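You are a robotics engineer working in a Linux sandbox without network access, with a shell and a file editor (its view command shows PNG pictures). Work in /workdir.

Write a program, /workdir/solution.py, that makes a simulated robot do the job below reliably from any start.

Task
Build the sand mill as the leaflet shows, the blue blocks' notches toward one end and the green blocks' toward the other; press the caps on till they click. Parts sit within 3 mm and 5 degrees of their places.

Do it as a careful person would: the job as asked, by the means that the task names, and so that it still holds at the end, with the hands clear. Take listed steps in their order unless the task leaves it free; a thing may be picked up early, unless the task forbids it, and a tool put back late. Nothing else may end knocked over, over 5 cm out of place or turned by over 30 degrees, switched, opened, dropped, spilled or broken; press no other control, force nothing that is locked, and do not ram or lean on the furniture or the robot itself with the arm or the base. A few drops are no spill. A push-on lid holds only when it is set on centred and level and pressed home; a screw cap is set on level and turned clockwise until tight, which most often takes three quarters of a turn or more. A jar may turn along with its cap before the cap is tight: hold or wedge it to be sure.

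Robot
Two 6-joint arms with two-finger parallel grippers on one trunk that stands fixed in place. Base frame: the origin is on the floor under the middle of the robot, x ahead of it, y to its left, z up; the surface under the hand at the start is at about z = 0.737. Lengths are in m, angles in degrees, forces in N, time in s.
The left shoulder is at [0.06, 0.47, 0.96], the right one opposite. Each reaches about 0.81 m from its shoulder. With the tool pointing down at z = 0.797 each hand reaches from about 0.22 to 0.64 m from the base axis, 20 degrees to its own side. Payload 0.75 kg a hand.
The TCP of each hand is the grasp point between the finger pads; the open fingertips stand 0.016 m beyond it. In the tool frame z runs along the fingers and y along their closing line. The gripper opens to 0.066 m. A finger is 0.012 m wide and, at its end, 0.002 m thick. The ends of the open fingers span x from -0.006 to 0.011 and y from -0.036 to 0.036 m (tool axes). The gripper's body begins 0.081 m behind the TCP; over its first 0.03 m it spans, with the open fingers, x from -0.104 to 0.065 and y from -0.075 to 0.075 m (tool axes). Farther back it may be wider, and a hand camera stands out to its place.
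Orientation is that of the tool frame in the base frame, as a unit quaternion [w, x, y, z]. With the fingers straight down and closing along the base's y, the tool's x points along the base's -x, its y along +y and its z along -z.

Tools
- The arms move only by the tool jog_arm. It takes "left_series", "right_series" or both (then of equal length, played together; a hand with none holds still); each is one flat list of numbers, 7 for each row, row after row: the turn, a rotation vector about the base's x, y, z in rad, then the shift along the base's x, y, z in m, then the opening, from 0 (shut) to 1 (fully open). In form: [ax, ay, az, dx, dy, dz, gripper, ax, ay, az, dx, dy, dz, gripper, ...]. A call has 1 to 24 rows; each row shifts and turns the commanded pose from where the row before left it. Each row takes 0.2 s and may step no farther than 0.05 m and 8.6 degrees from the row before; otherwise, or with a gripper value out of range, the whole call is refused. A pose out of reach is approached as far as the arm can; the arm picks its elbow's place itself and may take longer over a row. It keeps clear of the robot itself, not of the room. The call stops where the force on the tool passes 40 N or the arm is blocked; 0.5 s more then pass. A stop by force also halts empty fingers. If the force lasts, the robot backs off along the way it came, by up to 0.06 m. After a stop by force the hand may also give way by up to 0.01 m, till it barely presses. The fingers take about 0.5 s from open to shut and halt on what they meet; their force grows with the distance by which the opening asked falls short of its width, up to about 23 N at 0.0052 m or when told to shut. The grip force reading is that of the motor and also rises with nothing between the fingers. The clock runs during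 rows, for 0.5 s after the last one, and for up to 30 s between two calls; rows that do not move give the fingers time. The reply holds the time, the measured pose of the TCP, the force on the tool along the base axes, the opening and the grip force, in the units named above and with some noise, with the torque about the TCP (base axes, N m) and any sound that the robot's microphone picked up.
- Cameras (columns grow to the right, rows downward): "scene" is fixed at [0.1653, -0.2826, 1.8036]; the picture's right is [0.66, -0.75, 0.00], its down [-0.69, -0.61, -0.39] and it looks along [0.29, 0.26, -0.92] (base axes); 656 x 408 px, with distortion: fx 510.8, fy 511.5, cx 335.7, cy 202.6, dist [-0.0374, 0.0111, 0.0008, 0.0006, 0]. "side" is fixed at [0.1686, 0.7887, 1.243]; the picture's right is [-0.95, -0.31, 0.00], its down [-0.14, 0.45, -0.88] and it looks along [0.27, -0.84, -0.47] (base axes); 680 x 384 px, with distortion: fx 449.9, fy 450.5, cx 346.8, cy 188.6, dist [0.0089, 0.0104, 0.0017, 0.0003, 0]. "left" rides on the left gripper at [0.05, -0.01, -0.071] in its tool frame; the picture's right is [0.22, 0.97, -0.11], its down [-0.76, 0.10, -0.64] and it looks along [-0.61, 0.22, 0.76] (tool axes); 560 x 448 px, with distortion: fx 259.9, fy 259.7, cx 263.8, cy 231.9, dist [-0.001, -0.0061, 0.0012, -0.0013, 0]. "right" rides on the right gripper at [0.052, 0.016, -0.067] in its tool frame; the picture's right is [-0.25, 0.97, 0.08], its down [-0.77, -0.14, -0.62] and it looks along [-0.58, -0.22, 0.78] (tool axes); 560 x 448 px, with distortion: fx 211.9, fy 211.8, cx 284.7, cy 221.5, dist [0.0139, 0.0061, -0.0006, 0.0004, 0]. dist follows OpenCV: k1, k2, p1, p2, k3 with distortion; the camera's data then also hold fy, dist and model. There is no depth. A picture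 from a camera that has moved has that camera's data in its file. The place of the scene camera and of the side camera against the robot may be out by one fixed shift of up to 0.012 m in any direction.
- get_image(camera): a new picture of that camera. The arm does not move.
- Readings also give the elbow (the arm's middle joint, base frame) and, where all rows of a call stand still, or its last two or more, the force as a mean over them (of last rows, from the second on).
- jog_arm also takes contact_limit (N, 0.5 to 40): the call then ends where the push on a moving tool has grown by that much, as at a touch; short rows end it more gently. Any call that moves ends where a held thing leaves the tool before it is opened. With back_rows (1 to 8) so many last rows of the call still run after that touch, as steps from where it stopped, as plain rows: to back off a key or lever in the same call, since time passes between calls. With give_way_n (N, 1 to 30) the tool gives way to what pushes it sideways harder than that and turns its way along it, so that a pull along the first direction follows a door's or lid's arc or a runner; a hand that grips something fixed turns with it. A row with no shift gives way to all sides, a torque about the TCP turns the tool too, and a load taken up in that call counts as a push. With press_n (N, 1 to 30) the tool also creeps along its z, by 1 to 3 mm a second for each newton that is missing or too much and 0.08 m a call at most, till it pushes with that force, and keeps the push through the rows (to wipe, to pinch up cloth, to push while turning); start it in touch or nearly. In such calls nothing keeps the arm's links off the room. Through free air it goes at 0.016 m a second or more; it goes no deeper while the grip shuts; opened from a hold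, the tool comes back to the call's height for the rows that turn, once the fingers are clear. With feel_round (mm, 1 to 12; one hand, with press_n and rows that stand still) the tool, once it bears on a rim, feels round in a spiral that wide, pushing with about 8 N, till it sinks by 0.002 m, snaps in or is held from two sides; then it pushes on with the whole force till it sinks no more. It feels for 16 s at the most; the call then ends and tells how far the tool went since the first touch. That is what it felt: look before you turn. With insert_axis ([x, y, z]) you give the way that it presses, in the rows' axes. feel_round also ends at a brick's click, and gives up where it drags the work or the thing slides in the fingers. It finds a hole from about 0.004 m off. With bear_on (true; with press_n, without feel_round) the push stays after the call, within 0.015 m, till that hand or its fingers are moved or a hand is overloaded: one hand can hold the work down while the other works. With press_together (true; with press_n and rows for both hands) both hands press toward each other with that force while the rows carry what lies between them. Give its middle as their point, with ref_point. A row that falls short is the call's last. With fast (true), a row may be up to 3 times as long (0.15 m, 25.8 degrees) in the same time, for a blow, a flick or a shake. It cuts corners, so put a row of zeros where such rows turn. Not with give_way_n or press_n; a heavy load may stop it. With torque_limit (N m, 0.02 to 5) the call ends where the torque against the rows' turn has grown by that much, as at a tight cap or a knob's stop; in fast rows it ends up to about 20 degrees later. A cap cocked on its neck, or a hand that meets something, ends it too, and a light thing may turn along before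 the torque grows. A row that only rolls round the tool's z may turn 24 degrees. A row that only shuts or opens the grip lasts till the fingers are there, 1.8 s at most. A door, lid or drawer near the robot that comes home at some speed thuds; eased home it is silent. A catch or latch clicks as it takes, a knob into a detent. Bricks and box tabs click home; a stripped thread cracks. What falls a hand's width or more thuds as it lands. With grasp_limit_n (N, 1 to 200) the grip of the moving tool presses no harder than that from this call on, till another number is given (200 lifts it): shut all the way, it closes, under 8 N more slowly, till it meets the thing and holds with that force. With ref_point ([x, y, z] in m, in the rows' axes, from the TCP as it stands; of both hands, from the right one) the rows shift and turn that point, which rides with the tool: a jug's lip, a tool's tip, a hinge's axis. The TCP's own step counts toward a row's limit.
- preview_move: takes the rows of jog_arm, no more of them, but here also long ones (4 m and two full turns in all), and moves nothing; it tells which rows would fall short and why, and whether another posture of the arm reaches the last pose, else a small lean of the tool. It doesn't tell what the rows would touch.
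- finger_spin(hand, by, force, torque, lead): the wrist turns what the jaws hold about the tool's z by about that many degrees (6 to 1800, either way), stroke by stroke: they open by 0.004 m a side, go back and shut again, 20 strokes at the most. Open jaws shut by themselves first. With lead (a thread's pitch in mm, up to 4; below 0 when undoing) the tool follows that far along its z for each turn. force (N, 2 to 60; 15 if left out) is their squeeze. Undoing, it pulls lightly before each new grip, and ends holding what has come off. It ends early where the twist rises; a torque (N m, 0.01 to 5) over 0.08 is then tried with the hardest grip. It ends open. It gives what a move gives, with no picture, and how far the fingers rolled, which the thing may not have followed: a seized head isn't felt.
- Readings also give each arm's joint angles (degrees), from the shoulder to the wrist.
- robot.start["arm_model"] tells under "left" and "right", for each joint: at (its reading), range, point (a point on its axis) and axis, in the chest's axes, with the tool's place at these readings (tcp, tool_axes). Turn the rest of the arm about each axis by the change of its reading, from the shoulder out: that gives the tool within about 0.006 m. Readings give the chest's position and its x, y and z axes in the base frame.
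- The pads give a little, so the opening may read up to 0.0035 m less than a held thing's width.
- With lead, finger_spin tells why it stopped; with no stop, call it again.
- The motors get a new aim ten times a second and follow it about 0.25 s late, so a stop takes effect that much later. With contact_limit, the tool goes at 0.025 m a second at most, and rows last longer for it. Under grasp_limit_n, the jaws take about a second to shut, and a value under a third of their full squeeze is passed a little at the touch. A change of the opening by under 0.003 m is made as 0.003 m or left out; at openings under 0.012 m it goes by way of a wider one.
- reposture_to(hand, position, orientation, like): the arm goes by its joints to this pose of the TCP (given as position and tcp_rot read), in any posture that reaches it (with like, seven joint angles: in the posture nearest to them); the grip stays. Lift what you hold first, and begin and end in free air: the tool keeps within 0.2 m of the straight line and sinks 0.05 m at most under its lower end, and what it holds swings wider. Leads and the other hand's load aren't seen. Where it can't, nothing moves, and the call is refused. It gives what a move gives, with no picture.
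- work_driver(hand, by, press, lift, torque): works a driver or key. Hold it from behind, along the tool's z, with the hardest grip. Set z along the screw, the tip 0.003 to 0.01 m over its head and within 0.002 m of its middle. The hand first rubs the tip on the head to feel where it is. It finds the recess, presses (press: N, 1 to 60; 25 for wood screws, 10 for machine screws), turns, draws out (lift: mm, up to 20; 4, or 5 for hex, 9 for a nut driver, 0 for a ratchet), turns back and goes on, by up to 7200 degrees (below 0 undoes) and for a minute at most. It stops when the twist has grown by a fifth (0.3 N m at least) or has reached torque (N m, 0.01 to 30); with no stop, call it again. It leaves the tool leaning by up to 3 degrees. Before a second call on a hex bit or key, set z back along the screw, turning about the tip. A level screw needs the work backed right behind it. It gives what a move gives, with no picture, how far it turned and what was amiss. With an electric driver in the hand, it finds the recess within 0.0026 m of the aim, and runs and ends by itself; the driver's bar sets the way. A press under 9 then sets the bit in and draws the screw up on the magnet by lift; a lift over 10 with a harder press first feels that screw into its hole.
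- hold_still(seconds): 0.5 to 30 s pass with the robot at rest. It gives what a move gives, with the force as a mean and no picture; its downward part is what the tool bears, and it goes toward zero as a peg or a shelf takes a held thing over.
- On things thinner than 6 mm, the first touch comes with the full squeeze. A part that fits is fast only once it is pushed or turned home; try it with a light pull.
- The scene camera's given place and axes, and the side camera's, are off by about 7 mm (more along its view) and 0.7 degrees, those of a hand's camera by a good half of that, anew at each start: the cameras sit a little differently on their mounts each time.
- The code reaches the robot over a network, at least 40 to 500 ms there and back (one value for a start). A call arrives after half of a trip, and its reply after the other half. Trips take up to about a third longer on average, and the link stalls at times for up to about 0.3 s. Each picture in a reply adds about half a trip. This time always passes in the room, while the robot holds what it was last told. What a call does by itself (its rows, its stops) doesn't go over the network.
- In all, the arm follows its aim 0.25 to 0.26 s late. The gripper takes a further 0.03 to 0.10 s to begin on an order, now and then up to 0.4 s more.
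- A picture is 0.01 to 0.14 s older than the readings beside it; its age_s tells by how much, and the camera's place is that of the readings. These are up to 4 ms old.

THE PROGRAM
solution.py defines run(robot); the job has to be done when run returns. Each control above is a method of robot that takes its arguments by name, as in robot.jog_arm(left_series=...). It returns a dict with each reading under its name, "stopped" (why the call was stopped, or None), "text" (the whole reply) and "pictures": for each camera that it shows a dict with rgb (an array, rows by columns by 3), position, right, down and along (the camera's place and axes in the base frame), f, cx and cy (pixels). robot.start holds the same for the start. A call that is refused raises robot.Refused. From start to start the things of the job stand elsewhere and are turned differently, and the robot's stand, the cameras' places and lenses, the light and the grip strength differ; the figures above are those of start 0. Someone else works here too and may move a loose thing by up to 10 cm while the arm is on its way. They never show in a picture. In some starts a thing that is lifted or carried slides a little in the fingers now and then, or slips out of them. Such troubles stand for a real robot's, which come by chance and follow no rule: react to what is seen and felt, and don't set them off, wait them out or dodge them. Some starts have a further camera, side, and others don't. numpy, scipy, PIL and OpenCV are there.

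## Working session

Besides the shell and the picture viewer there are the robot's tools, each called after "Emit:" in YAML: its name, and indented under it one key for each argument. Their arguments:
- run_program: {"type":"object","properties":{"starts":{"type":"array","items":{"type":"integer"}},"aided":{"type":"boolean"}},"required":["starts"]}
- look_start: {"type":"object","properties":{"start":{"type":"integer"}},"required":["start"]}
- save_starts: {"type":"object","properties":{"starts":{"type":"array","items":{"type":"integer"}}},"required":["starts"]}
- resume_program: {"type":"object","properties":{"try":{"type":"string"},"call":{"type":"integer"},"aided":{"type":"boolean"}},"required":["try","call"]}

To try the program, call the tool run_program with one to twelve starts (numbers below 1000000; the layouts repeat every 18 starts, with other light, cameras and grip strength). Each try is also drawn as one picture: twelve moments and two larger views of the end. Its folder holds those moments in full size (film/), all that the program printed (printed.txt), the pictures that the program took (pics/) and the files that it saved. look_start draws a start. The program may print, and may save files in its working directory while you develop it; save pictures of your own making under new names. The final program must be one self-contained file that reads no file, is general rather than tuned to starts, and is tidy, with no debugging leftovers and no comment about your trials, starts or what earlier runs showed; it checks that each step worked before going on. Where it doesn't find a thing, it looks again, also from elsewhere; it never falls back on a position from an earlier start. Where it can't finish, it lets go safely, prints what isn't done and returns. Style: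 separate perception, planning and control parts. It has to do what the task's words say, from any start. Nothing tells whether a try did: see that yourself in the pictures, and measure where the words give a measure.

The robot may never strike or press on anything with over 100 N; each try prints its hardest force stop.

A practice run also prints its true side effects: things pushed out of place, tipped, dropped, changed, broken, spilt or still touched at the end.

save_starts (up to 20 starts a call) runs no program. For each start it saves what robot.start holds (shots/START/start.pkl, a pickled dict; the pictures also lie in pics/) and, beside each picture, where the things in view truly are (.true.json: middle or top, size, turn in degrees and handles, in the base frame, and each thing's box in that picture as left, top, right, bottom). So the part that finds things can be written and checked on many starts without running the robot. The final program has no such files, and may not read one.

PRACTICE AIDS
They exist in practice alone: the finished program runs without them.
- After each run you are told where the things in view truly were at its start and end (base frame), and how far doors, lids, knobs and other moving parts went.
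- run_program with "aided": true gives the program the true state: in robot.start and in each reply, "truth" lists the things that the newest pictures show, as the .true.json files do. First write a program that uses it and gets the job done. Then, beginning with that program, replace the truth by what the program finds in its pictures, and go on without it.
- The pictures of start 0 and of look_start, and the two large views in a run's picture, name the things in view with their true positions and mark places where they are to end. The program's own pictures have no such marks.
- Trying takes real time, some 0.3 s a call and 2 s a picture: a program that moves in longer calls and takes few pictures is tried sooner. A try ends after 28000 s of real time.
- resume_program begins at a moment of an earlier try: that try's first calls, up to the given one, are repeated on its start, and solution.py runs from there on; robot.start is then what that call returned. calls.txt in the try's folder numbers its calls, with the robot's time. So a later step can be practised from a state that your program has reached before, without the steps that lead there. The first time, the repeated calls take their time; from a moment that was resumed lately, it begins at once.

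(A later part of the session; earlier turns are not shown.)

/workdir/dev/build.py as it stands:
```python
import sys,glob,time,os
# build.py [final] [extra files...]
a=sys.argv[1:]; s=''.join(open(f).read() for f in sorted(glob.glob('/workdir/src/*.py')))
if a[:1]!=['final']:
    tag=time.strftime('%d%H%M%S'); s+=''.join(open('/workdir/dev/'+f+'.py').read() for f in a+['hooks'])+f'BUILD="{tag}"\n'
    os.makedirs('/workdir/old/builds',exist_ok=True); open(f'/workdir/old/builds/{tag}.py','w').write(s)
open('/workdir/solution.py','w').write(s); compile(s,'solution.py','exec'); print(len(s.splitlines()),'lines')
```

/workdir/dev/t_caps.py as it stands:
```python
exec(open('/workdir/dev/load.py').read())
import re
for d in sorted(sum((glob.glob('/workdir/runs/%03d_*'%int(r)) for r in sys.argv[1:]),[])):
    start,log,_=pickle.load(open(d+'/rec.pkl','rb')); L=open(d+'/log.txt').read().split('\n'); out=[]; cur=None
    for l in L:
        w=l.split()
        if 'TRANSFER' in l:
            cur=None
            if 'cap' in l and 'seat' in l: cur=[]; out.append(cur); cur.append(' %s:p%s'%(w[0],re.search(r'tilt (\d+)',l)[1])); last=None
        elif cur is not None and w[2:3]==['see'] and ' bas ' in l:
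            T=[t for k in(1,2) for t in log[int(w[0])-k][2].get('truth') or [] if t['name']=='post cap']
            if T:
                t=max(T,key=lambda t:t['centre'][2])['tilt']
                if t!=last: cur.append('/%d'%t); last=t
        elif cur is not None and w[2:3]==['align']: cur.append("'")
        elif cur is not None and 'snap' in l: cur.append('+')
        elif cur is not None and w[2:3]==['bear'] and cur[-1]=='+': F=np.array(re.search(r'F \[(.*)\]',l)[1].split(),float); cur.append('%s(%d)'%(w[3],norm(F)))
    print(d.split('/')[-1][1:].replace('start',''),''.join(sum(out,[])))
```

Emit:
run_program:
  starts: [144,145,146,147,148,149,150,151]
  aided: true

```text
start 144: the program ran to its end; ended at 1034 s after 653 calls; force stops 0; side effects: none; picture: runs/030_start144/film.png
truly, at the start (base frame, m): mill base middle [0.377, -0.01, 0.833], turned -62.0 degrees; blue side block middle [0.289, 0.177, 0.763], turned -85.0 degrees; blue side block middle [0.431, 0.239, 0.763], turned 83.0 degrees; green side block middle [0.478, 0.324, 0.776], turned -95.0 degrees; green side block middle [0.634, 0.086, 0.776], turned -90.0 degrees; red paddle wheel middle [0.397, -0.208, 0.789], turned 86.0 degrees; yellow paddle wheel middle [0.39, -0.305, 0.789], turned 86.0 degrees; mill bridge middle [0.613, -0.37, 0.755], turned -53.0 degrees; sand hopper middle [0.511, -0.446, 0.765], turned 68.0 degrees; post cap middle [0.529, 0.256, 0.746], turned 139.0 degrees; post cap middle [0.4, 0.375, 0.746], turned -60.0 degrees; post cap middle [0.612, 0.226, 0.746], turned 66.0 degrees; post cap middle [0.343, 0.298, 0.746], turned -147.0 degrees; wheel rest middle [0.394, -0.253, 0.766], turned -94.0 degrees
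truly, at the end (base frame, m): mill base middle [0.35, -0.019, 0.833], turned -88.0 degrees; blue side block middle [0.387, -0.017, 0.779], turned 92.0 degrees; blue side block middle [0.314, -0.019, 0.779], turned 92.0 degrees; green side block middle [0.387, -0.018, 0.845], turned 92.0 degrees; green side block middle [0.314, -0.02, 0.845], turned 92.0 degrees; red paddle wheel middle [0.351, -0.002, 0.797], turned 91.0 degrees; yellow paddle wheel middle [0.351, -0.036, 0.876], turned -88.0 degrees; mill bridge middle [0.35, -0.018, 0.903], turned -88.0 degrees; sand hopper middle [0.351, -0.019, 0.941], turned -88.0 degrees; post cap middle [0.385, 0.029, 0.931], turned -50.0 degrees; post cap middle [0.315, -0.066, 0.931], turned 130.0 degrees; post cap middle [0.312, 0.027, 0.931], turned -3.0 degrees; post cap middle [0.388, -0.064, 0.931], turned 69.0 degrees; wheel rest middle [0.394, -0.254, 0.766], turned -94.0 degrees
truly, parts that move: sand pail handle turns from 93 (shut) to -93 (open) degrees: 93 at the start, 93 to 93 on the way, 93 at the end
The sand mill is built.
cpu 90 pics 249 calls 653 setbacks 0

start 145: the program ran to its end; ended at 1096 s after 675 calls; force stops 0; side effects: none; picture: runs/030_start145/film.png
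truly, at the start (base frame, m): mill base middle [0.486, -0.051, 0.835], turned -20.0 degrees; blue side block middle [0.27, 0.145, 0.77], turned -77.0 degrees; blue side block middle [0.463, 0.111, 0.77], turned -127.0 degrees; green side block middle [0.343, 0.162, 0.782], turned 119.0 degrees; green side block middle [0.597, 0.239, 0.782], turned 166.0 degrees; red paddle wheel middle [0.289, -0.307, 0.794], turned 88.0 degrees; yellow paddle wheel middle [0.286, -0.395, 0.794], turned 88.0 degrees; mill bridge middle [0.456, -0.336, 0.763], turned 135.0 degrees; sand hopper middle [0.386, -0.466, 0.772], turned 102.0 degrees; post cap middle [0.285, 0.002, 0.755], turned 178.0 degrees; post cap middle [0.398, 0.389, 0.755], turned 0.0 degrees; post cap middle [0.568, 0.139, 0.755], turned -127.0 degrees; post cap middle [0.313, 0.288, 0.755], turned 69.0 degrees; wheel rest middle [0.287, -0.349, 0.773], turned -92.0 degrees; leaflet middle [0.777, -0.16, 0.883], turned -91.0 degrees
truly, at the end (base frame, m): mill base middle [0.397, -0.056, 0.835], turned -22.0 degrees; blue side block middle [0.41, -0.025, 0.785], turned 158.0 degrees; blue side block middle [0.384, -0.086, 0.785], turned 158.0 degrees; green side block middle [0.385, -0.087, 0.845], turned 158.0 degrees; green side block middle [0.41, -0.026, 0.845], turned 158.0 degrees; red paddle wheel middle [0.384, -0.049, 0.802], turned 158.0 degrees; yellow paddle wheel middle [0.411, -0.062, 0.874], turned 158.0 degrees; mill bridge middle [0.397, -0.056, 0.898], turned 158.0 degrees; sand hopper middle [0.396, -0.057, 0.933], turned -22.0 degrees; post cap middle [0.424, -0.103, 0.923], turned -146.0 degrees; post cap middle [0.37, -0.009, 0.923], turned -106.0 degrees; post cap middle [0.449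, -0.041, 0.923], turned -70.0 degrees; post cap middle [0.345, -0.07, 0.923], turned 8.0 degrees; wheel rest middle [0.287, -0.35, 0.773], turned -92.0 degrees
truly, parts that move: sand pail handle turns from 93 (shut) to -93 (open) degrees: 93 at the start, 93 to 93 on the way, 93 at the end
The sand mill is built.
cpu 86 pics 257 calls 675 setbacks 0

start 146: the program ran to its end; ended at 998 s after 664 calls; force stops 0; side effects: none; picture: runs/030_start146/film.png
truly, at the start (base frame, m): mill base middle [0.504, -0.17, 0.838], turned -11.0 degrees; blue side block middle [0.254, 0.027, 0.772], turned -88.0 degrees; blue side block middle [0.467, 0.001, 0.772], turned 173.0 degrees; green side block middle [0.548, 0.114, 0.785], turned -144.0 degrees; green side block middle [0.428, 0.146, 0.785], turned 3.0 degrees; red paddle wheel middle [0.329, -0.296, 0.797], turned 90.0 degrees; yellow paddle wheel middle [0.329, -0.386, 0.797], turned 90.0 degrees; mill bridge middle [0.519, -0.359, 0.765], turned -136.0 degrees; sand hopper middle [0.562, -0.5, 0.774], turned 132.0 degrees; post cap middle [0.462, 0.362, 0.757], turned -2.0 degrees; post cap middle [0.443, 0.221, 0.757], turned 24.0 degrees; post cap middle [0.306, 0.289, 0.757], turned 5.0 degrees; post cap middle [0.261, 0.131, 0.757], turned -125.0 degrees; wheel rest middle [0.329, -0.338, 0.775], turned -90.0 degrees
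truly, at the end (base frame, m): mill base middle [0.363, -0.102, 0.838], turned -25.0 degrees; blue side block middle [0.378, -0.071, 0.787], turned 155.0 degrees; blue side block middle [0.349, -0.132, 0.787], turned 155.0 degrees; green side block middle [0.378, -0.071, 0.849], turned 155.0 degrees; green side block middle [0.349, -0.132, 0.849], turned 155.0 degrees; red paddle wheel middle [0.35, -0.096, 0.804], turned 155.0 degrees; yellow paddle wheel middle [0.377, -0.109, 0.878], turned 155.0 degrees; mill bridge middle [0.363, -0.101, 0.902], turned 155.0 degrees; sand hopper middle [0.364, -0.101, 0.938], turned -25.0 degrees; post cap middle [0.338, -0.053, 0.928], turned -71.0 degrees; post cap middle [0.416, -0.089, 0.928], turned -94.0 degrees; post cap middle [0.309, -0.114, 0.928], turned -125.0 degrees; post cap middle [0.388, -0.151, 0.928], turned 109.0 degrees; wheel rest middle [0.329, -0.339, 0.775], turned -90.0 degrees
truly, parts that move: sand pail handle turns from 93 (shut) to -93 (open) degrees: 93 at the start, 93 to 93 on the way, 93 at the end
Setback: the cap isn't where it was
The sand mill is built.
cpu 95 pics 241 calls 664 setbacks 1

start 147: the program ran to its end; ended at 860 s after 633 calls; force stops 0; side effects: none; picture: runs/030_start147/film.png
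truly, at the start (base frame, m): mill base middle [0.394, -0.065, 0.84], turned 97.0 degrees; blue side block middle [0.309, 0.228, 0.77], turned -57.0 degrees; blue side block middle [0.393, 0.169, 0.77], turned 86.0 degrees; green side block middle [0.437, 0.218, 0.783], turned -86.0 degrees; green side block middle [0.53, 0.075, 0.783], turned -86.0 degrees; red paddle wheel middle [0.335, -0.259, 0.796], turned 95.0 degrees; yellow paddle wheel middle [0.344, -0.356, 0.796], turned 95.0 degrees; mill bridge middle [0.559, -0.313, 0.761], turned 9.0 degrees; sand hopper middle [0.563, -0.52, 0.772], turned 113.0 degrees; post cap middle [0.34, 0.495, 0.753], turned 133.0 degrees; post cap middle [0.495, 0.286, 0.753], turned 97.0 degrees; post cap middle [0.318, 0.096, 0.753], turned -173.0 degrees; post cap middle [0.556, 0.155, 0.753], turned 151.0 degrees; wheel rest middle [0.339, -0.305, 0.773], turned -85.0 degrees; leaflet middle [0.733, 0.012, 0.869], turned -83.0 degrees
truly, at the end (base frame, m): mill base middle [0.394, -0.065, 0.84], turned 97.0 degrees; blue side block middle [0.43, -0.06, 0.786], turned 96.0 degrees; blue side block middle [0.357, -0.069, 0.786], turned 97.0 degrees; green side block middle [0.43, -0.061, 0.852], turned 97.0 degrees; green side block middle [0.358, -0.069, 0.852], turned 97.0 degrees; red paddle wheel middle [0.393, -0.049, 0.804], turned -83.0 degrees; yellow paddle wheel middle [0.397, -0.081, 0.883], turned -84.0 degrees; mill bridge middle [0.394, -0.065, 0.909], turned -83.0 degrees; sand hopper middle [0.394, -0.064, 0.948], turned 97.0 degrees; post cap middle [0.424, -0.014, 0.937], turned -120.0 degrees; post cap middle [0.435, -0.107, 0.937], turned 101.0 degrees; post cap middle [0.352, -0.023, 0.937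], turned 91.0 degrees; post cap middle [0.363, -0.115, 0.937], turned 61.0 degrees; wheel rest middle [0.339, -0.306, 0.773], turned -85.0 degrees
truly, parts that move: sand pail handle turns from 93 (shut) to -93 (open) degrees: 93 at the start, 93 to 93 on the way, 93 at the end
The sand mill is built.
cpu 88 pics 235 calls 633 setbacks 0

start 148: the program ran to its end; ended at 935 s after 712 calls; force stops 0; side effects: none; picture: runs/030_start148/film.png
truly, at the start (base frame, m): mill base middle [0.508, -0.058, 0.834], turned -52.0 degrees; blue side block middle [0.619, 0.274, 0.769], turned 157.0 degrees; blue side block middle [0.351, 0.128, 0.769], turned -86.0 degrees; green side block middle [0.458, 0.167, 0.781], turned 83.0 degrees; green side block middle [0.619, 0.174, 0.781], turned -88.0 degrees; red paddle wheel middle [0.452, -0.244, 0.793], turned 89.0 degrees; yellow paddle wheel middle [0.449, -0.333, 0.793], turned 89.0 degrees; mill bridge middle [0.628, -0.306, 0.762], turned 103.0 degrees; sand hopper middle [0.565, -0.479, 0.771], turned -30.0 degrees; post cap middle [0.481, 0.321, 0.754], turned -44.0 degrees; post cap middle [0.56, 0.343, 0.754], turned -119.0 degrees; post cap middle [0.763, 0.303, 0.754], turned -21.0 degrees; post cap middle [0.356, 0.415, 0.754], turned 117.0 degrees; wheel rest middle [0.45, -0.286, 0.772], turned -91.0 degrees
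truly, at the end (base frame, m): mill base middle [0.374, -0.059, 0.834], turned -92.0 degrees; blue side block middle [0.407, -0.061, 0.784], turned 87.0 degrees; blue side block middle [0.341, -0.058, 0.784], turned 88.0 degrees; green side block middle [0.407, -0.061, 0.845], turned 88.0 degrees; green side block middle [0.341, -0.058, 0.845], turned 88.0 degrees; red paddle wheel middle [0.375, -0.045, 0.801], turned -93.0 degrees; yellow paddle wheel middle [0.373, -0.074, 0.873], turned -92.0 degrees; mill bridge middle [0.374, -0.058, 0.897], turned 88.0 degrees; sand hopper middle [0.374, -0.059, 0.933], turned 88.0 degrees; post cap middle [0.339, -0.1, 0.923], turned 130.0 degrees; post cap middle [0.406, -0.103, 0.923], turned -108.0 degrees; post cap middle [0.342, -0.015, 0.923], turned -127.0 degrees; post cap middle [0.409, -0.018, 0.923], turned -45.0 degrees; wheel rest middle [0.45, -0.286, 0.772], turned -91.0 degrees
truly, parts that move: sand pail handle turns from 93 (shut) to -93 (open) degrees: 93 at the start, 93 to 93 on the way, 93 at the end
Setback: the cap isn't where it was
The sand mill is built.
cpu 98 pics 269 calls 712 setbacks 1

start 149: the program ran to its end; ended at 1300 s after 742 calls; force stops 0; side effects: none; picture: runs/030_start149/film.png
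truly, at the start (base frame, m): mill base middle [0.409, -0.168, 0.835], turned -110.0 degrees; blue side block middle [0.497, 0.059, 0.765], turned -56.0 degrees; blue side block middle [0.367, 0.078, 0.765], turned 104.0 degrees; green side block middle [0.315, 0.059, 0.778], turned -90.0 degrees; green side block middle [0.643, 0.127, 0.778], turned 69.0 degrees; red paddle wheel middle [0.325, -0.398, 0.791], turned 74.0 degrees; yellow paddle wheel middle [0.298, -0.491, 0.791], turned 74.0 degrees; mill bridge middle [0.553, -0.266, 0.756], turned -98.0 degrees; sand hopper middle [0.54, -0.469, 0.767], turned 156.0 degrees; post cap middle [0.369, 0.307, 0.748], turned 103.0 degrees; post cap middle [0.425, 0.226, 0.748], turned -77.0 degrees; post cap middle [0.323, 0.237, 0.748], turned 35.0 degrees; post cap middle [0.611, -0.128, 0.748], turned 46.0 degrees; wheel rest middle [0.313, -0.442, 0.768], turned -106.0 degrees; leaflet middle [0.795, -0.26, 0.868], turned -97.0 degrees
truly, at the end (base frame, m): mill base middle [0.318, -0.006, 0.835], turned -88.0 degrees; blue side block middle [0.354, -0.005, 0.781], turned 92.0 degrees; blue side block middle [0.282, -0.007, 0.781], turned 92.0 degrees; green side block middle [0.354, -0.005, 0.847], turned 92.0 degrees; green side block middle [0.282, -0.007, 0.847], turned 92.0 degrees; red paddle wheel middle [0.318, 0.011, 0.799], turned -88.0 degrees; yellow paddle wheel middle [0.319, -0.022, 0.878], turned -88.0 degrees; mill bridge middle [0.318, -0.006, 0.904], turned -88.0 degrees; sand hopper middle [0.318, -0.006, 0.943], turned 92.0 degrees; post cap middle [0.356, -0.052, 0.932], turned -52.0 degrees; post cap middle [0.353, 0.041, 0.932], turned -106.0 degrees; post cap middle [0.283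, -0.054, 0.932], turned -131.0 degrees; post cap middle [0.28, 0.039, 0.932], turned 138.0 degrees; wheel rest middle [0.312, -0.442, 0.768], turned -106.0 degrees
truly, parts that move: sand pail handle turns from 93 (shut) to -93 (open) degrees: 93 at the start, 93 to 93 on the way, 93 at the end
Setback: the green block has slid too far in the fingers
Setback: the hopper isn't where it was
The sand mill is built.
cpu 143 pics 262 calls 742 setbacks 2

start 150: the program ran to its end; ended at 1097 s after 765 calls; force stops 0; side effects: none; picture: runs/030_start150/film.png
truly, at the start (base frame, m): mill base middle [0.507, -0.17, 0.836], turned -5.0 degrees; blue side block middle [0.311, -0.053, 0.764], turned 86.0 degrees; blue side block middle [0.528, -0.01, 0.764], turned 108.0 degrees; green side block middle [0.387, 0.09, 0.777], turned -100.0 degrees; green side block middle [0.525, 0.181, 0.777], turned 112.0 degrees; red paddle wheel middle [0.321, -0.251, 0.791], turned 90.0 degrees; yellow paddle wheel middle [0.321, -0.35, 0.791], turned 90.0 degrees; mill bridge middle [0.508, -0.338, 0.756], turned -179.0 degrees; sand hopper middle [0.521, -0.462, 0.766], turned -169.0 degrees; post cap middle [0.422, 0.344, 0.746], turned 138.0 degrees; post cap middle [0.55, 0.322, 0.746], turned -163.0 degrees; post cap middle [0.495, 0.323, 0.746], turned -30.0 degrees; post cap middle [0.328, 0.394, 0.746], turned -9.0 degrees; wheel rest middle [0.321, -0.298, 0.767], turned -90.0 degrees
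truly, at the end (base frame, m): mill base middle [0.342, -0.046, 0.836], turned -90.0 degrees; blue side block middle [0.38, -0.046, 0.78], turned 90.0 degrees; blue side block middle [0.306, -0.046, 0.78], turned 90.0 degrees; green side block middle [0.38, -0.047, 0.848], turned 90.0 degrees; green side block middle [0.305, -0.047, 0.848], turned 90.0 degrees; red paddle wheel middle [0.341, -0.03, 0.799], turned -90.0 degrees; yellow paddle wheel middle [0.343, -0.063, 0.88], turned -90.0 degrees; mill bridge middle [0.342, -0.047, 0.907], turned 90.0 degrees; sand hopper middle [0.343, -0.047, 0.946], turned -90.0 degrees; post cap middle [0.38, -0.094, 0.935], turned -19.0 degrees; post cap middle [0.38, 0.002, 0.935], turned -178.0 degrees; post cap middle [0.305, -0.094, 0.935], turned -180.0 degrees; post cap middle [0.305, 0.001, 0.935], turned 125.0 degrees; wheel rest middle [0.321, -0.298, 0.767], turned -90.0 degrees
Setback: the base isn't where it was
The sand mill is built.
cpu 106 pics 274 calls 765 setbacks 1

start 151: the program ran to its end; ended at 881 s after 627 calls; force stops 0; side effects: none; picture: runs/030_start151/film.png
truly, at the start (base frame, m): mill base middle [0.426, -0.114, 0.828], turned -86.0 degrees; blue side block middle [0.314, 0.074, 0.761], turned -78.0 degrees; blue side block middle [0.564, 0.107, 0.761], turned 177.0 degrees; green side block middle [0.417, 0.372, 0.774], turned 62.0 degrees; green side block middle [0.582, -0.134, 0.774], turned 49.0 degrees; red paddle wheel middle [0.329, -0.279, 0.786], turned 92.0 degrees; yellow paddle wheel middle [0.332, -0.371, 0.786], turned 92.0 degrees; mill bridge middle [0.606, -0.317, 0.753], turned 107.0 degrees; sand hopper middle [0.415, -0.485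, 0.763], turned 12.0 degrees; post cap middle [0.369, 0.138, 0.745], turned -69.0 degrees; post cap middle [0.529, -0.016, 0.745], turned -100.0 degrees; post cap middle [0.529, 0.228, 0.745], turned 89.0 degrees; post cap middle [0.486, 0.182, 0.745], turned 101.0 degrees; wheel rest middle [0.331, -0.322, 0.764], turned -88.0 degrees
truly, at the end (base frame, m): mill base middle [0.34, -0.028, 0.828], turned -101.0 degrees; blue side block middle [0.306, -0.022, 0.777], turned 79.0 degrees; blue side block middle [0.373, -0.036, 0.777], turned 79.0 degrees; green side block middle [0.374, -0.035, 0.839], turned 79.0 degrees; green side block middle [0.306, -0.021, 0.839], turned 79.0 degrees; red paddle wheel middle [0.343, -0.014, 0.794], turned 78.0 degrees; yellow paddle wheel middle [0.337, -0.043, 0.869], turned -101.0 degrees; mill bridge middle [0.34, -0.028, 0.894], turned 79.0 degrees; sand hopper middle [0.34, -0.028, 0.93], turned -101.0 degrees; post cap middle [0.365, -0.079, 0.92], turned -65.0 degrees; post cap middle [0.315, 0.022, 0.92], turned -78.0 degrees; post cap middle [0.383, 0.008, 0.92], turned -53.0 degrees; post cap middle [0.297, -0.065, 0.92], turned 88.0 degrees; wheel rest middle [0.331, -0.323, 0.764], turned -88.0 degrees
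truly, parts that move: sand pail handle turns from 93 (shut) to -93 (open) degrees: 93 at the start, 93 to 93 on the way, 93 at the end
The sand mill is built.
cpu 84 pics 233 calls 627 setbacks 0
```

```bash
cd /workdir && for s in 146 148 149 150; do grep -B1 "SETBACK" runs/030_start$s/log.txt | cut -c1-150 | grep -v '^--'; done; python3 dev/t_caps.py 30 | cut -c1-180; python3 dev/build.py drop
```

```text
 404 628 see l cap 28 d[-0.1 -0.7 1.8] e[3.4 3. -1.3] slack[0. -0. -0.]
 404 628 !!SETBACK the cap isn't where it was
 562 727 see l cap 0 d[0. 0. 0.] e[-43.1 91.9 -1.6] slack[0. 0. 0.]
 562 727 !!SETBACK the cap isn't where it was
 341 606 see l gre 97 d[-1. 0.2 -0.3 0.3 0.7 5.8] e[-1.8 -4. -0.7]-0.5 slack[-0. 0. -0.4]
 341 606 !!SETBACK the green block has slid too far in the fingers
 674 1167 see r hop 7 d[0.2 0.1 -1.7] e[20.8 -56.9 0. ]-4.4 slack[-0. 0.1 0. ]
 674 1167 !!SETBACK the hopper isn't where it was
 174 299 see r bas 12 d[0. 3. -1.2] e[-65.9 -7. -2.2]3.5 slack[-0.3 0.1 -0.1]
 174 299 !!SETBACK the base isn't where it was
30_144  425:p35/0''+12(10) 471:p34/0'/1/0+12(9) 512:p0/0'/1'/0/1''/0/1+12(10)/0 586:p15/1'/0+12(9)
30_145  461:p34/1'/0/1+12(10)/0 523:p0/0'+18(14) 560:p35/0'+18(12) 599:p35/0'+12(14)
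30_146  396:p44/0 427:p34/0'/1'/0/1/0+18(12) 499:p35/0'+12(10) 536:p34/1'/2/1+12(12)/0 587:p35/0'+12(9)
30_147  384:p44/0''/5/4+18(15)/0 429:p34/0'/1'/0'/1'+18(17)/0 517:p34/0'/1+18(13)/0 558:p14/0'/1/0+12(8)
30_148  472:p34/0'+18(12) 511:p35/0''/1/0+6(8) 557:p35/0 583:p35/0'/1'/0+12(9) 629:p45/0'+18(13)
30_149  469:p34/2'+12(9)/0 504:p15/0'+12(12) 557:p0/0'/1/0+12(9) 611:p35/0'+18(12)
30_150  570:p34/0'/7+24(18)/0 606:p34/1'/0/1/0+12(12) 652:p15/0'+12(8) 685:p14/0'/1+18(14)/0
30_151  389:p35/0'/1/0+18(14) 437:p35/1'/0/1+18(12)/0 474:p35/0'/2'/3'/4+12(8)/0 537:p34/1'/0/1/4'/5/4+12(10)/0
2668 lines
```

Emit:
run_program:
  starts: [152,153,154,155,156,157]
  aided: true

```text
start 152: the program ran to its end; ended at 995 s after 674 calls; force stops 0; side effects: none; picture: runs/031_start152/film.png
truly, at the start (base frame, m): mill base middle [0.448, -0.061, 0.839], turned 5.0 degrees; blue side block middle [0.346, 0.109, 0.77], turned -97.0 degrees; blue side block middle [0.567, 0.085, 0.77], turned -99.0 degrees; green side block middle [0.524, 0.25, 0.783], turned 81.0 degrees; green side block middle [0.277, 0.249, 0.783], turned 71.0 degrees; red paddle wheel middle [0.335, -0.236, 0.796], turned 90.0 degrees; yellow paddle wheel middle [0.336, -0.33, 0.796], turned 90.0 degrees; mill bridge middle [0.628, -0.31, 0.762], turned -86.0 degrees; sand hopper middle [0.425, -0.481, 0.772], turned 96.0 degrees; post cap middle [0.629, 0.147, 0.754], turned 37.0 degrees; post cap middle [0.627, 0.285, 0.754], turned 42.0 degrees; post cap middle [0.587, 0.19, 0.754], turned -100.0 degrees; post cap middle [0.466, 0.415, 0.754], turned -4.0 degrees; wheel rest middle [0.336, -0.28, 0.773], turned -90.0 degrees
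truly, at the end (base frame, m): mill base middle [0.372, -0.076, 0.839], turned -26.0 degrees; blue side block middle [0.357, -0.109, 0.786], turned -26.0 degrees; blue side block middle [0.389, -0.045, 0.786], turned -26.0 degrees; green side block middle [0.388, -0.045, 0.85], turned -26.0 degrees; green side block middle [0.357, -0.108, 0.85], turned -26.0 degrees; red paddle wheel middle [0.387, -0.085, 0.804], turned -26.0 degrees; yellow paddle wheel middle [0.358, -0.07, 0.88], turned -26.0 degrees; mill bridge middle [0.373, -0.076, 0.906], turned -26.0 degrees; sand hopper middle [0.373, -0.077, 0.943], turned 154.0 degrees; post cap middle [0.397, -0.128, 0.933], turned 56.0 degrees; post cap middle [0.429, -0.065, 0.933], turned -126.0 degrees; post cap middle [0.348, -0.025, 0.933], turned -59.0 degrees; post cap middle [0.316, -0.088, 0.933], turned -119.0 degrees; wheel rest middle [0.334, -0.281, 0.773], turned -89.0 degrees; sand pail handle middle [0.678, -0.521, 0.88], turned to 93.0 degrees (shut 93.0, open -93.0)
truly, parts that move: sand pail handle turns from 93 (shut) to -93 (open) degrees: 93 at the start, 93 to 93 on the way, 93 at the end
Setback: dropped
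Setback: dropped
Setback: dropped
The sand mill is built.
cpu 115 pics 235 calls 674 setbacks 3

start 153: the program ran to its end; ended at 1332 s after 934 calls; force stops 0; side effects: none; picture: runs/031_start153/film.png
truly, at the start (base frame, m): mill base middle [0.293, -0.219, 0.85], turned 170.0 degrees; blue side block middle [0.514, -0.06, 0.776], turned -85.0 degrees; blue side block middle [0.405, 0.11, 0.776], turned 48.0 degrees; green side block middle [0.454, -0.068, 0.789], turned 94.0 degrees; green side block middle [0.278, 0.136, 0.789], turned 96.0 degrees; red paddle wheel middle [0.314, -0.42, 0.803], turned 89.0 degrees; yellow paddle wheel middle [0.312, -0.521, 0.803], turned 89.0 degrees; mill bridge middle [0.469, -0.491, 0.767], turned 165.0 degrees; sand hopper middle [0.506, -0.65, 0.778], turned 169.0 degrees; post cap middle [0.462, 0.052, 0.758], turned -61.0 degrees; post cap middle [0.486, 0.211, 0.758], turned 97.0 degrees; post cap middle [0.53, 0.121, 0.758], turned 98.0 degrees; post cap middle [0.383, 0.295, 0.758], turned -146.0 degrees; wheel rest middle [0.313, -0.468, 0.779], turned -91.0 degrees; leaflet middle [0.687, -0.228, 0.891], turned -98.0 degrees; sand pail handle middle [0.636, -0.694, 0.872], turned to 93.0 degrees (shut 93.0, open -93.0)
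truly, at the end (base frame, m): mill base middle [0.269, -0.117, 0.85], turned 120.0 degrees; blue side block middle [0.236, -0.136, 0.793], turned 120.0 degrees; blue side block middle [0.302, -0.097, 0.793], turned 120.0 degrees; green side block middle [0.302, -0.097, 0.861], turned 120.0 degrees; green side block middle [0.236, -0.135, 0.861], turned 120.0 degrees; red paddle wheel middle [0.26, -0.101, 0.812], turned -60.0 degrees; yellow paddle wheel middle [0.277, -0.131, 0.894], turned 121.0 degrees; mill bridge middle [0.269, -0.117, 0.922], turned -60.0 degrees; sand hopper middle [0.269, -0.118, 0.962], turned 120.0 degrees; post cap middle [0.326, -0.14, 0.951], turned -124.0 degrees; post cap middle [0.211, -0.094, 0.951], turned -71.0 degrees; post cap middle [0.26, -0.178, 0.951], turned 44.0 degrees; post cap middle [0.277, -0.055, 0.951], turned 42.0 degrees; wheel rest middle [0.313, -0.468, 0.779], turned -91.0 degrees
truly, parts that move: sand pail handle turns from 93 (shut) to -93 (open) degrees: 93 at the start, 93 to 93 on the way, 93 at the end
Setback: dropped
Setback: dropped
Setback: dropped
The sand mill is built.
cpu 149 pics 350 calls 934 setbacks 3

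start 154: the program ran to its end; ended at 3484 s after 2077 calls; force stops 0; side effects: none; picture: runs/031_start154/film.png
truly, at the start (base frame, m): mill base middle [0.467, -0.049, 0.84], turned -153.0 degrees; blue side block middle [0.284, 0.121, 0.771], turned 80.0 degrees; blue side block middle [0.504, 0.137, 0.771], turned 177.0 degrees; green side block middle [0.369, 0.168, 0.784], turned 68.0 degrees; green side block middle [0.223, -0.068, 0.784], turned -52.0 degrees; red paddle wheel middle [0.289, -0.295, 0.797], turned 80.0 degrees; yellow paddle wheel middle [0.273, -0.388, 0.797], turned 80.0 degrees; mill bridge middle [0.493, -0.196, 0.763], turned -168.0 degrees; sand hopper middle [0.475, -0.39, 0.773], turned -129.0 degrees; post cap middle [0.459, 0.212, 0.755], turned -114.0 degrees; post cap middle [0.409, 0.094, 0.755], turned -3.0 degrees; post cap middle [0.471, 0.072, 0.755], turned 175.0 degrees; post cap middle [0.351, 0.341, 0.755], turned -15.0 degrees; wheel rest middle [0.282, -0.339, 0.774], turned -100.0 degrees; sand pail handle middle [0.718, -0.552, 0.874], turned to 93.0 degrees (shut 93.0, open -93.0); sand pail middle [0.751, -0.514, 0.817], turned -41.0 degrees
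truly, at the end (base frame, m): mill base middle [0.312, -0.055, 0.84], turned 158.0 degrees; blue side block middle [0.533, -0.004, 0.771], turned 80.0 degrees; blue side block middle [0.299, -0.088, 0.787], turned -22.0 degrees; green side block middle [0.369, 0.168, 0.784], turned 68.0 degrees; green side block middle [0.246, 0.22, 0.784], turned -100.0 degrees; red paddle wheel middle [0.289, -0.295, 0.797], turned 80.0 degrees; yellow paddle wheel middle [0.273, -0.388, 0.797], turned 80.0 degrees; mill bridge middle [0.493, -0.196, 0.763], turned -168.0 degrees; sand hopper middle [0.475, -0.39, 0.773], turned -129.0 degrees; post cap middle [0.459, 0.212, 0.755], turned -114.0 degrees; post cap middle [0.409, 0.094, 0.755], turned -3.0 degrees; post cap middle [0.471, 0.072, 0.755], turned 175.0 degrees; post cap middle [0.351, 0.341, 0.755], turned -15.0 degrees; wheel rest middle [0.282, -0.339, 0.774], turned -100.0 degrees
truly, parts that move: sand pail handle turns from 93 (shut) to -93 (open) degrees: 93 at the start, 93 to 93 on the way, 93 at the end
Setback: the blue block isn't where it was
Setback: the blue block isn't where it was
Setback: the blue block doesn't go on
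Setback: dropped
Setback: the blue block doesn't go on
Setback: the blue block doesn't go on
Setback: the blue block doesn't go on
Setback: the blue block isn't where it was
Setback: the blue block has slid too far in the fingers
Setback: the blue block doesn't go on
Not fitted: blue block, blue block, red wheel, green block, green block, yellow wheel, bridge, cap, cap, cap, cap, hopper
cpu 764 pics 738 calls 2077 setbacks 11

start 155: the program ran to its end; ended at 2170 s after 1076 calls; force stops 0; side effects: none; picture: runs/031_start155/film.png
truly, at the start (base frame, m): mill base middle [0.402, -0.169, 0.839], turned 175.0 degrees; blue side block middle [0.562, 0.278, 0.767], turned -137.0 degrees; blue side block middle [0.341, 0.116, 0.767], turned 94.0 degrees; green side block middle [0.259, 0.087, 0.781], turned 102.0 degrees; green side block middle [0.436, 0.028, 0.781], turned 30.0 degrees; red paddle wheel middle [0.322, -0.322, 0.794], turned 102.0 degrees; yellow paddle wheel middle [0.343, -0.419, 0.794], turned 102.0 degrees; mill bridge middle [0.518, -0.37, 0.759], turned -99.0 degrees; sand hopper middle [0.584, -0.596, 0.769], turned -114.0 degrees; post cap middle [0.475, 0.216, 0.75], turned -174.0 degrees; post cap middle [0.567, 0.146, 0.75], turned -5.0 degrees; post cap middle [0.343, 0.336, 0.75], turned -16.0 degrees; post cap middle [0.413, 0.113, 0.75], turned -156.0 degrees; wheel rest middle [0.332, -0.368, 0.77], turned -78.0 degrees
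truly, at the end (base frame, m): mill base middle [0.346, -0.104, 0.839], turned 149.0 degrees; blue side block middle [0.365, -0.072, 0.784], turned -31.0 degrees; blue side block middle [0.328, -0.136, 0.784], turned -31.0 degrees; green side block middle [0.328, -0.136, 0.851], turned -30.0 degrees; green side block middle [0.366, -0.072, 0.851], turned -30.0 degrees; red paddle wheel middle [0.362, -0.112, 0.802], turned 150.0 degrees; yellow paddle wheel middle [0.333, -0.095, 0.883], turned 150.0 degrees; mill bridge middle [0.346, -0.104, 0.91], turned 149.0 degrees; sand hopper middle [0.347, -0.103, 0.949], turned -31.0 degrees; post cap middle [0.369, -0.16, 0.939], turned -154.0 degrees; post cap middle [0.406, -0.096, 0.939], turned 41.0 degrees; post cap middle [0.324, -0.048, 0.939], turned -136.0 degrees; post cap middle [0.287, -0.112, 0.939], turned -98.0 degrees; wheel rest middle [0.329, -0.368, 0.77], turned -77.0 degrees
truly, parts that move: sand pail handle turns from 93 (shut) to -93 (open) degrees: 93 at the start, 93 to 93 on the way, 93 at the end
Setback: dropped
Setback: dropped
Setback: the fingers didn't shut on the red wheel
Setback: the red wheel isn't seen in the fingers
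Setback: dropped
Setback: dropped
Setback: right arm: the part slipped out of the fingers
Setback: no way to fit the bridge
Setback: the bridge isn't where it was
Setback: dropped
Setback: dropped
Setback: the hopper has slid too far in the fingers
The sand mill is built.
cpu 272 pics 350 calls 1076 setbacks 13

start 156: the program ran to its end; ended at 1293 s after 756 calls; force stops 0; side effects: none; picture: runs/031_start156/film.png
truly, at the start (base frame, m): mill base middle [0.457, 0.005, 0.847], turned -84.0 degrees; blue side block middle [0.587, 0.272, 0.773], turned 7.0 degrees; blue side block middle [0.445, 0.197, 0.773], turned -79.0 degrees; green side block middle [0.299, 0.242, 0.786], turned 89.0 degrees; green side block middle [0.213, 0.218, 0.786], turned 101.0 degrees; red paddle wheel middle [0.427, -0.215, 0.8], turned 68.0 degrees; yellow paddle wheel middle [0.388, -0.31, 0.8], turned 68.0 degrees; mill bridge middle [0.559, -0.295, 0.764], turned -97.0 degrees; sand hopper middle [0.564, -0.442, 0.775], turned -22.0 degrees; post cap middle [0.335, 0.084, 0.755], turned -91.0 degrees; post cap middle [0.398, 0.205, 0.755], turned -153.0 degrees; post cap middle [0.492, 0.342, 0.755], turned 103.0 degrees; post cap middle [0.427, 0.443, 0.755], turned 91.0 degrees; wheel rest middle [0.409, -0.26, 0.776], turned -112.0 degrees; tennis ball middle [0.753, 0.481, 0.779], turned -121.0 degrees; leaflet middle [0.73, 0.008, 0.883], turned -90.0 degrees
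truly, at the end (base frame, m): mill base middle [0.328, -0.032, 0.847], turned -95.0 degrees; blue side block middle [0.366, -0.035, 0.79], turned 85.0 degrees; blue side block middle [0.291, -0.028, 0.79], turned 85.0 degrees; green side block middle [0.367, -0.036, 0.859], turned 85.0 degrees; green side block middle [0.29, -0.029, 0.859], turned 85.0 degrees; red paddle wheel middle [0.33, -0.014, 0.809], turned -95.0 degrees; yellow paddle wheel middle [0.327, -0.049, 0.892], turned -95.0 degrees; mill bridge middle [0.328, -0.032, 0.919], turned -95.0 degrees; sand hopper middle [0.329, -0.032, 0.96], turned 85.0 degrees; post cap middle [0.294, 0.02, 0.949], turned 119.0 degrees; post cap middle [0.286, -0.077, 0.949], turned 38.0 degrees; post cap middle [0.362, -0.084, 0.949], turned 90.0 degrees; post cap middle [0.371, 0.014, 0.949], turned -104.0 degrees; wheel rest middle [0.408, -0.261, 0.776], turned -112.0 degrees
truly, parts that move: sand pail handle turns from 93 (shut) to -93 (open) degrees: 93 at the start, 93 to 93 on the way, 93 at the end
Setback: dropped
Setback: dropped
Setback: the cap isn't where it was
Setback: dropped
The sand mill is built.
cpu 165 pics 265 calls 756 setbacks 4

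start 157: the program ran to its end; ended at 1677 s after 811 calls; force stops 0; side effects: mill small on the floor; picture: runs/031_start157/film.png
truly, at the start (base frame, m): mill base middle [0.473, -0.068, 0.825], turned -157.0 degrees; blue side block middle [0.531, 0.208, 0.757], turned -110.0 degrees; blue side block middle [0.449, 0.166, 0.757], turned -92.0 degrees; green side block middle [0.368, 0.085, 0.769], turned -77.0 degrees; green side block middle [0.64, 0.042, 0.769], turned -87.0 degrees; red paddle wheel middle [0.333, -0.28, 0.782], turned 98.0 degrees; yellow paddle wheel middle [0.345, -0.374, 0.782], turned 98.0 degrees; mill bridge middle [0.608, -0.26, 0.749], turned 44.0 degrees; sand hopper middle [0.461, -0.535, 0.759], turned -6.0 degrees; post cap middle [0.36, 0.36, 0.74], turned 29.0 degrees; post cap middle [0.449, 0.074, 0.74], turned -32.0 degrees; post cap middle [0.642, 0.351, 0.74], turned 54.0 degrees; post cap middle [0.534, 0.298, 0.74], turned -83.0 degrees; wheel rest middle [0.339, -0.324, 0.76], turned -82.0 degrees
truly, at the end (base frame, m): mill base middle [0.422, -0.072, 0.825], turned -158.0 degrees; blue side block middle [0.435, -0.104, 0.772], turned 22.0 degrees; blue side block middle [0.409, -0.039, 0.772], turned 22.0 degrees; green side block middle [0.435, -0.105, 0.836], turned 22.0 degrees; green side block middle [0.409, -0.04, 0.836], turned 21.0 degrees; red paddle wheel middle [0.438, -0.067, 0.79], turned -159.0 degrees; mill bridge middle [0.608, -0.26, 0.749], turned 44.0 degrees; sand hopper middle [0.461, -0.535, 0.759], turned -6.0 degrees; post cap middle [0.36, 0.36, 0.74], turned 29.0 degrees; post cap middle [0.448, 0.07, 0.74], turned -37.0 degrees; post cap middle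 [0.642, 0.351, 0.74], turned 54.0 degrees; post cap middle [0.534, 0.298, 0.74], turned -83.0 degrees; wheel rest middle [0.339, -0.326, 0.76], turned -82.0 degrees
Setback: dropped
Setback: left arm: the part slipped out of the fingers
Setback: dropped
Setback: dropped
Setback: dropped
Setback: no way to fit the yellow wheel
Setback: no way to fit the yellow wheel
Setback: no way to fit the yellow wheel
Setback: no way to fit the yellow wheel
Setback: no way to fit the yellow wheel
Setback: no way to fit the yellow wheel
Setback: no way to fit the yellow wheel
Setback: no way to fit the yellow wheel
Setback: no way to fit the yellow wheel
Not fitted: yellow wheel, bridge, cap, cap, cap, cap, hopper
cpu 476 pics 291 calls 811 setbacks 14
```

```bash
cd /workdir && grep "TRANSFER\|SETBACK\|found\|DROP" runs/031_start154/log.txt | cut -c1-190 | head -24
```

```text
  70 99 TRANSFER green block right table cost 7.5 from [223.8 -68.2] to [250. 220.] spot [-48. 0. 70.] tilt 29 lean 0
  90 158 TRANSFER base right table cost 1.7 from [467.5 -48.5] to [345. -50.] spot [-46. -36. 45.] tilt 45 lean 0
 112 186 TRANSFER blue block left table cost 11.2 from [505.9 135.9] to [530. 180.] spot [0. 0. 36.] tilt 0 lean 0
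 136 230 TRANSFER blue block left seat cost 5.1 from [530. 180.] to [340.3 -88.6] spot [-32. 0. 44.] tilt 48 lean 0
 171 273 !!SETBACK the blue block isn't where it was
 441 910 found False TRUE [([0.284, 0.121, 0.771], 80.0, 0), ([0.339, -0.089, 0.787], -5.0, 0)]
 441 910 TRANSFER blue block left table cost 12.4 from [285.9 120.3] to [530. 180.] spot [0. 0. 36.] tilt 0 lean 0
 446 918 !!SETBACK the blue block isn't where it was
 467 951 found True 0 [285.8 120.7 770.9] e[1.8 -0.3 -0.1]0.3 TRUE [([0.284, 0.121, 0.771], 80.0, 0), ([0.339, -0.089, 0.787], -5.0, 0)]
 704 1499 found False TRUE [([0.284, 0.121, 0.771], 80.0, 0), ([0.339, -0.089, 0.787], -5.0, 0)]
 704 1499 TRANSFER blue block left table cost 12.6 from [285.8 120.7] to [530. 180.] spot [-32. 0. 36.] tilt 0 lean 0
 723 1527 TRANSFER blue block left seat cost 6.3 from [531.6 179.5] to [340.1 -88.5] spot [-32. 0. 44.] tilt 48 lean 0
 867 1636 !!SETBACK the blue block doesn't go on
 882 1663 TRANSFER blue block left seat cost 8.9 from [531.7 -20.7] to [333.7 -67.4] spot [-32. 0. 44.] tilt 40 lean 0
 892 1674 === DROP blue block from height 121
 893 1676 !!SETBACK dropped
 915 1713 found True 1 [522.2 -78.7 755.3] e[2.2 -1.7 0.3]0.3 TRUE [([0.52, -0.077, 0.755], -115.0, 90), ([0.333, -0.067, 0.787], 5.0, 0)]
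1158 2290 found False TRUE [([0.52, -0.077, 0.755], -115.0, 90), ([0.333, -0.067, 0.787], 5.0, 0)]
1158 2290 TRANSFER blue block right table cost 31.3 from [545.2 -89.3] to [330. -460.] spot [0. 1.5 26. ] tilt 19 lean 0
1182 2325 TRANSFER blue block right table cost 24.1 from [329.8 -459.9] to [490. -500.] spot [41.5 2. 49.5] tilt 44 lean 0
1208 2358 TRANSFER blue block right seat cost 4.4 from [491.7 -500.4] to [333.5 -67.2] spot [-32. 0. 44.] tilt 40 lean 0
1313 2442 !!SETBACK the blue block doesn't go on
1328 2468 TRANSFER blue block right seat cost 5.4 from [530.6 -19.2] to [332.8 -66.7] spot [-32. 0. 44.] tilt 48 lean 0
1437 2549 !!SETBACK the blue block doesn't go on
```

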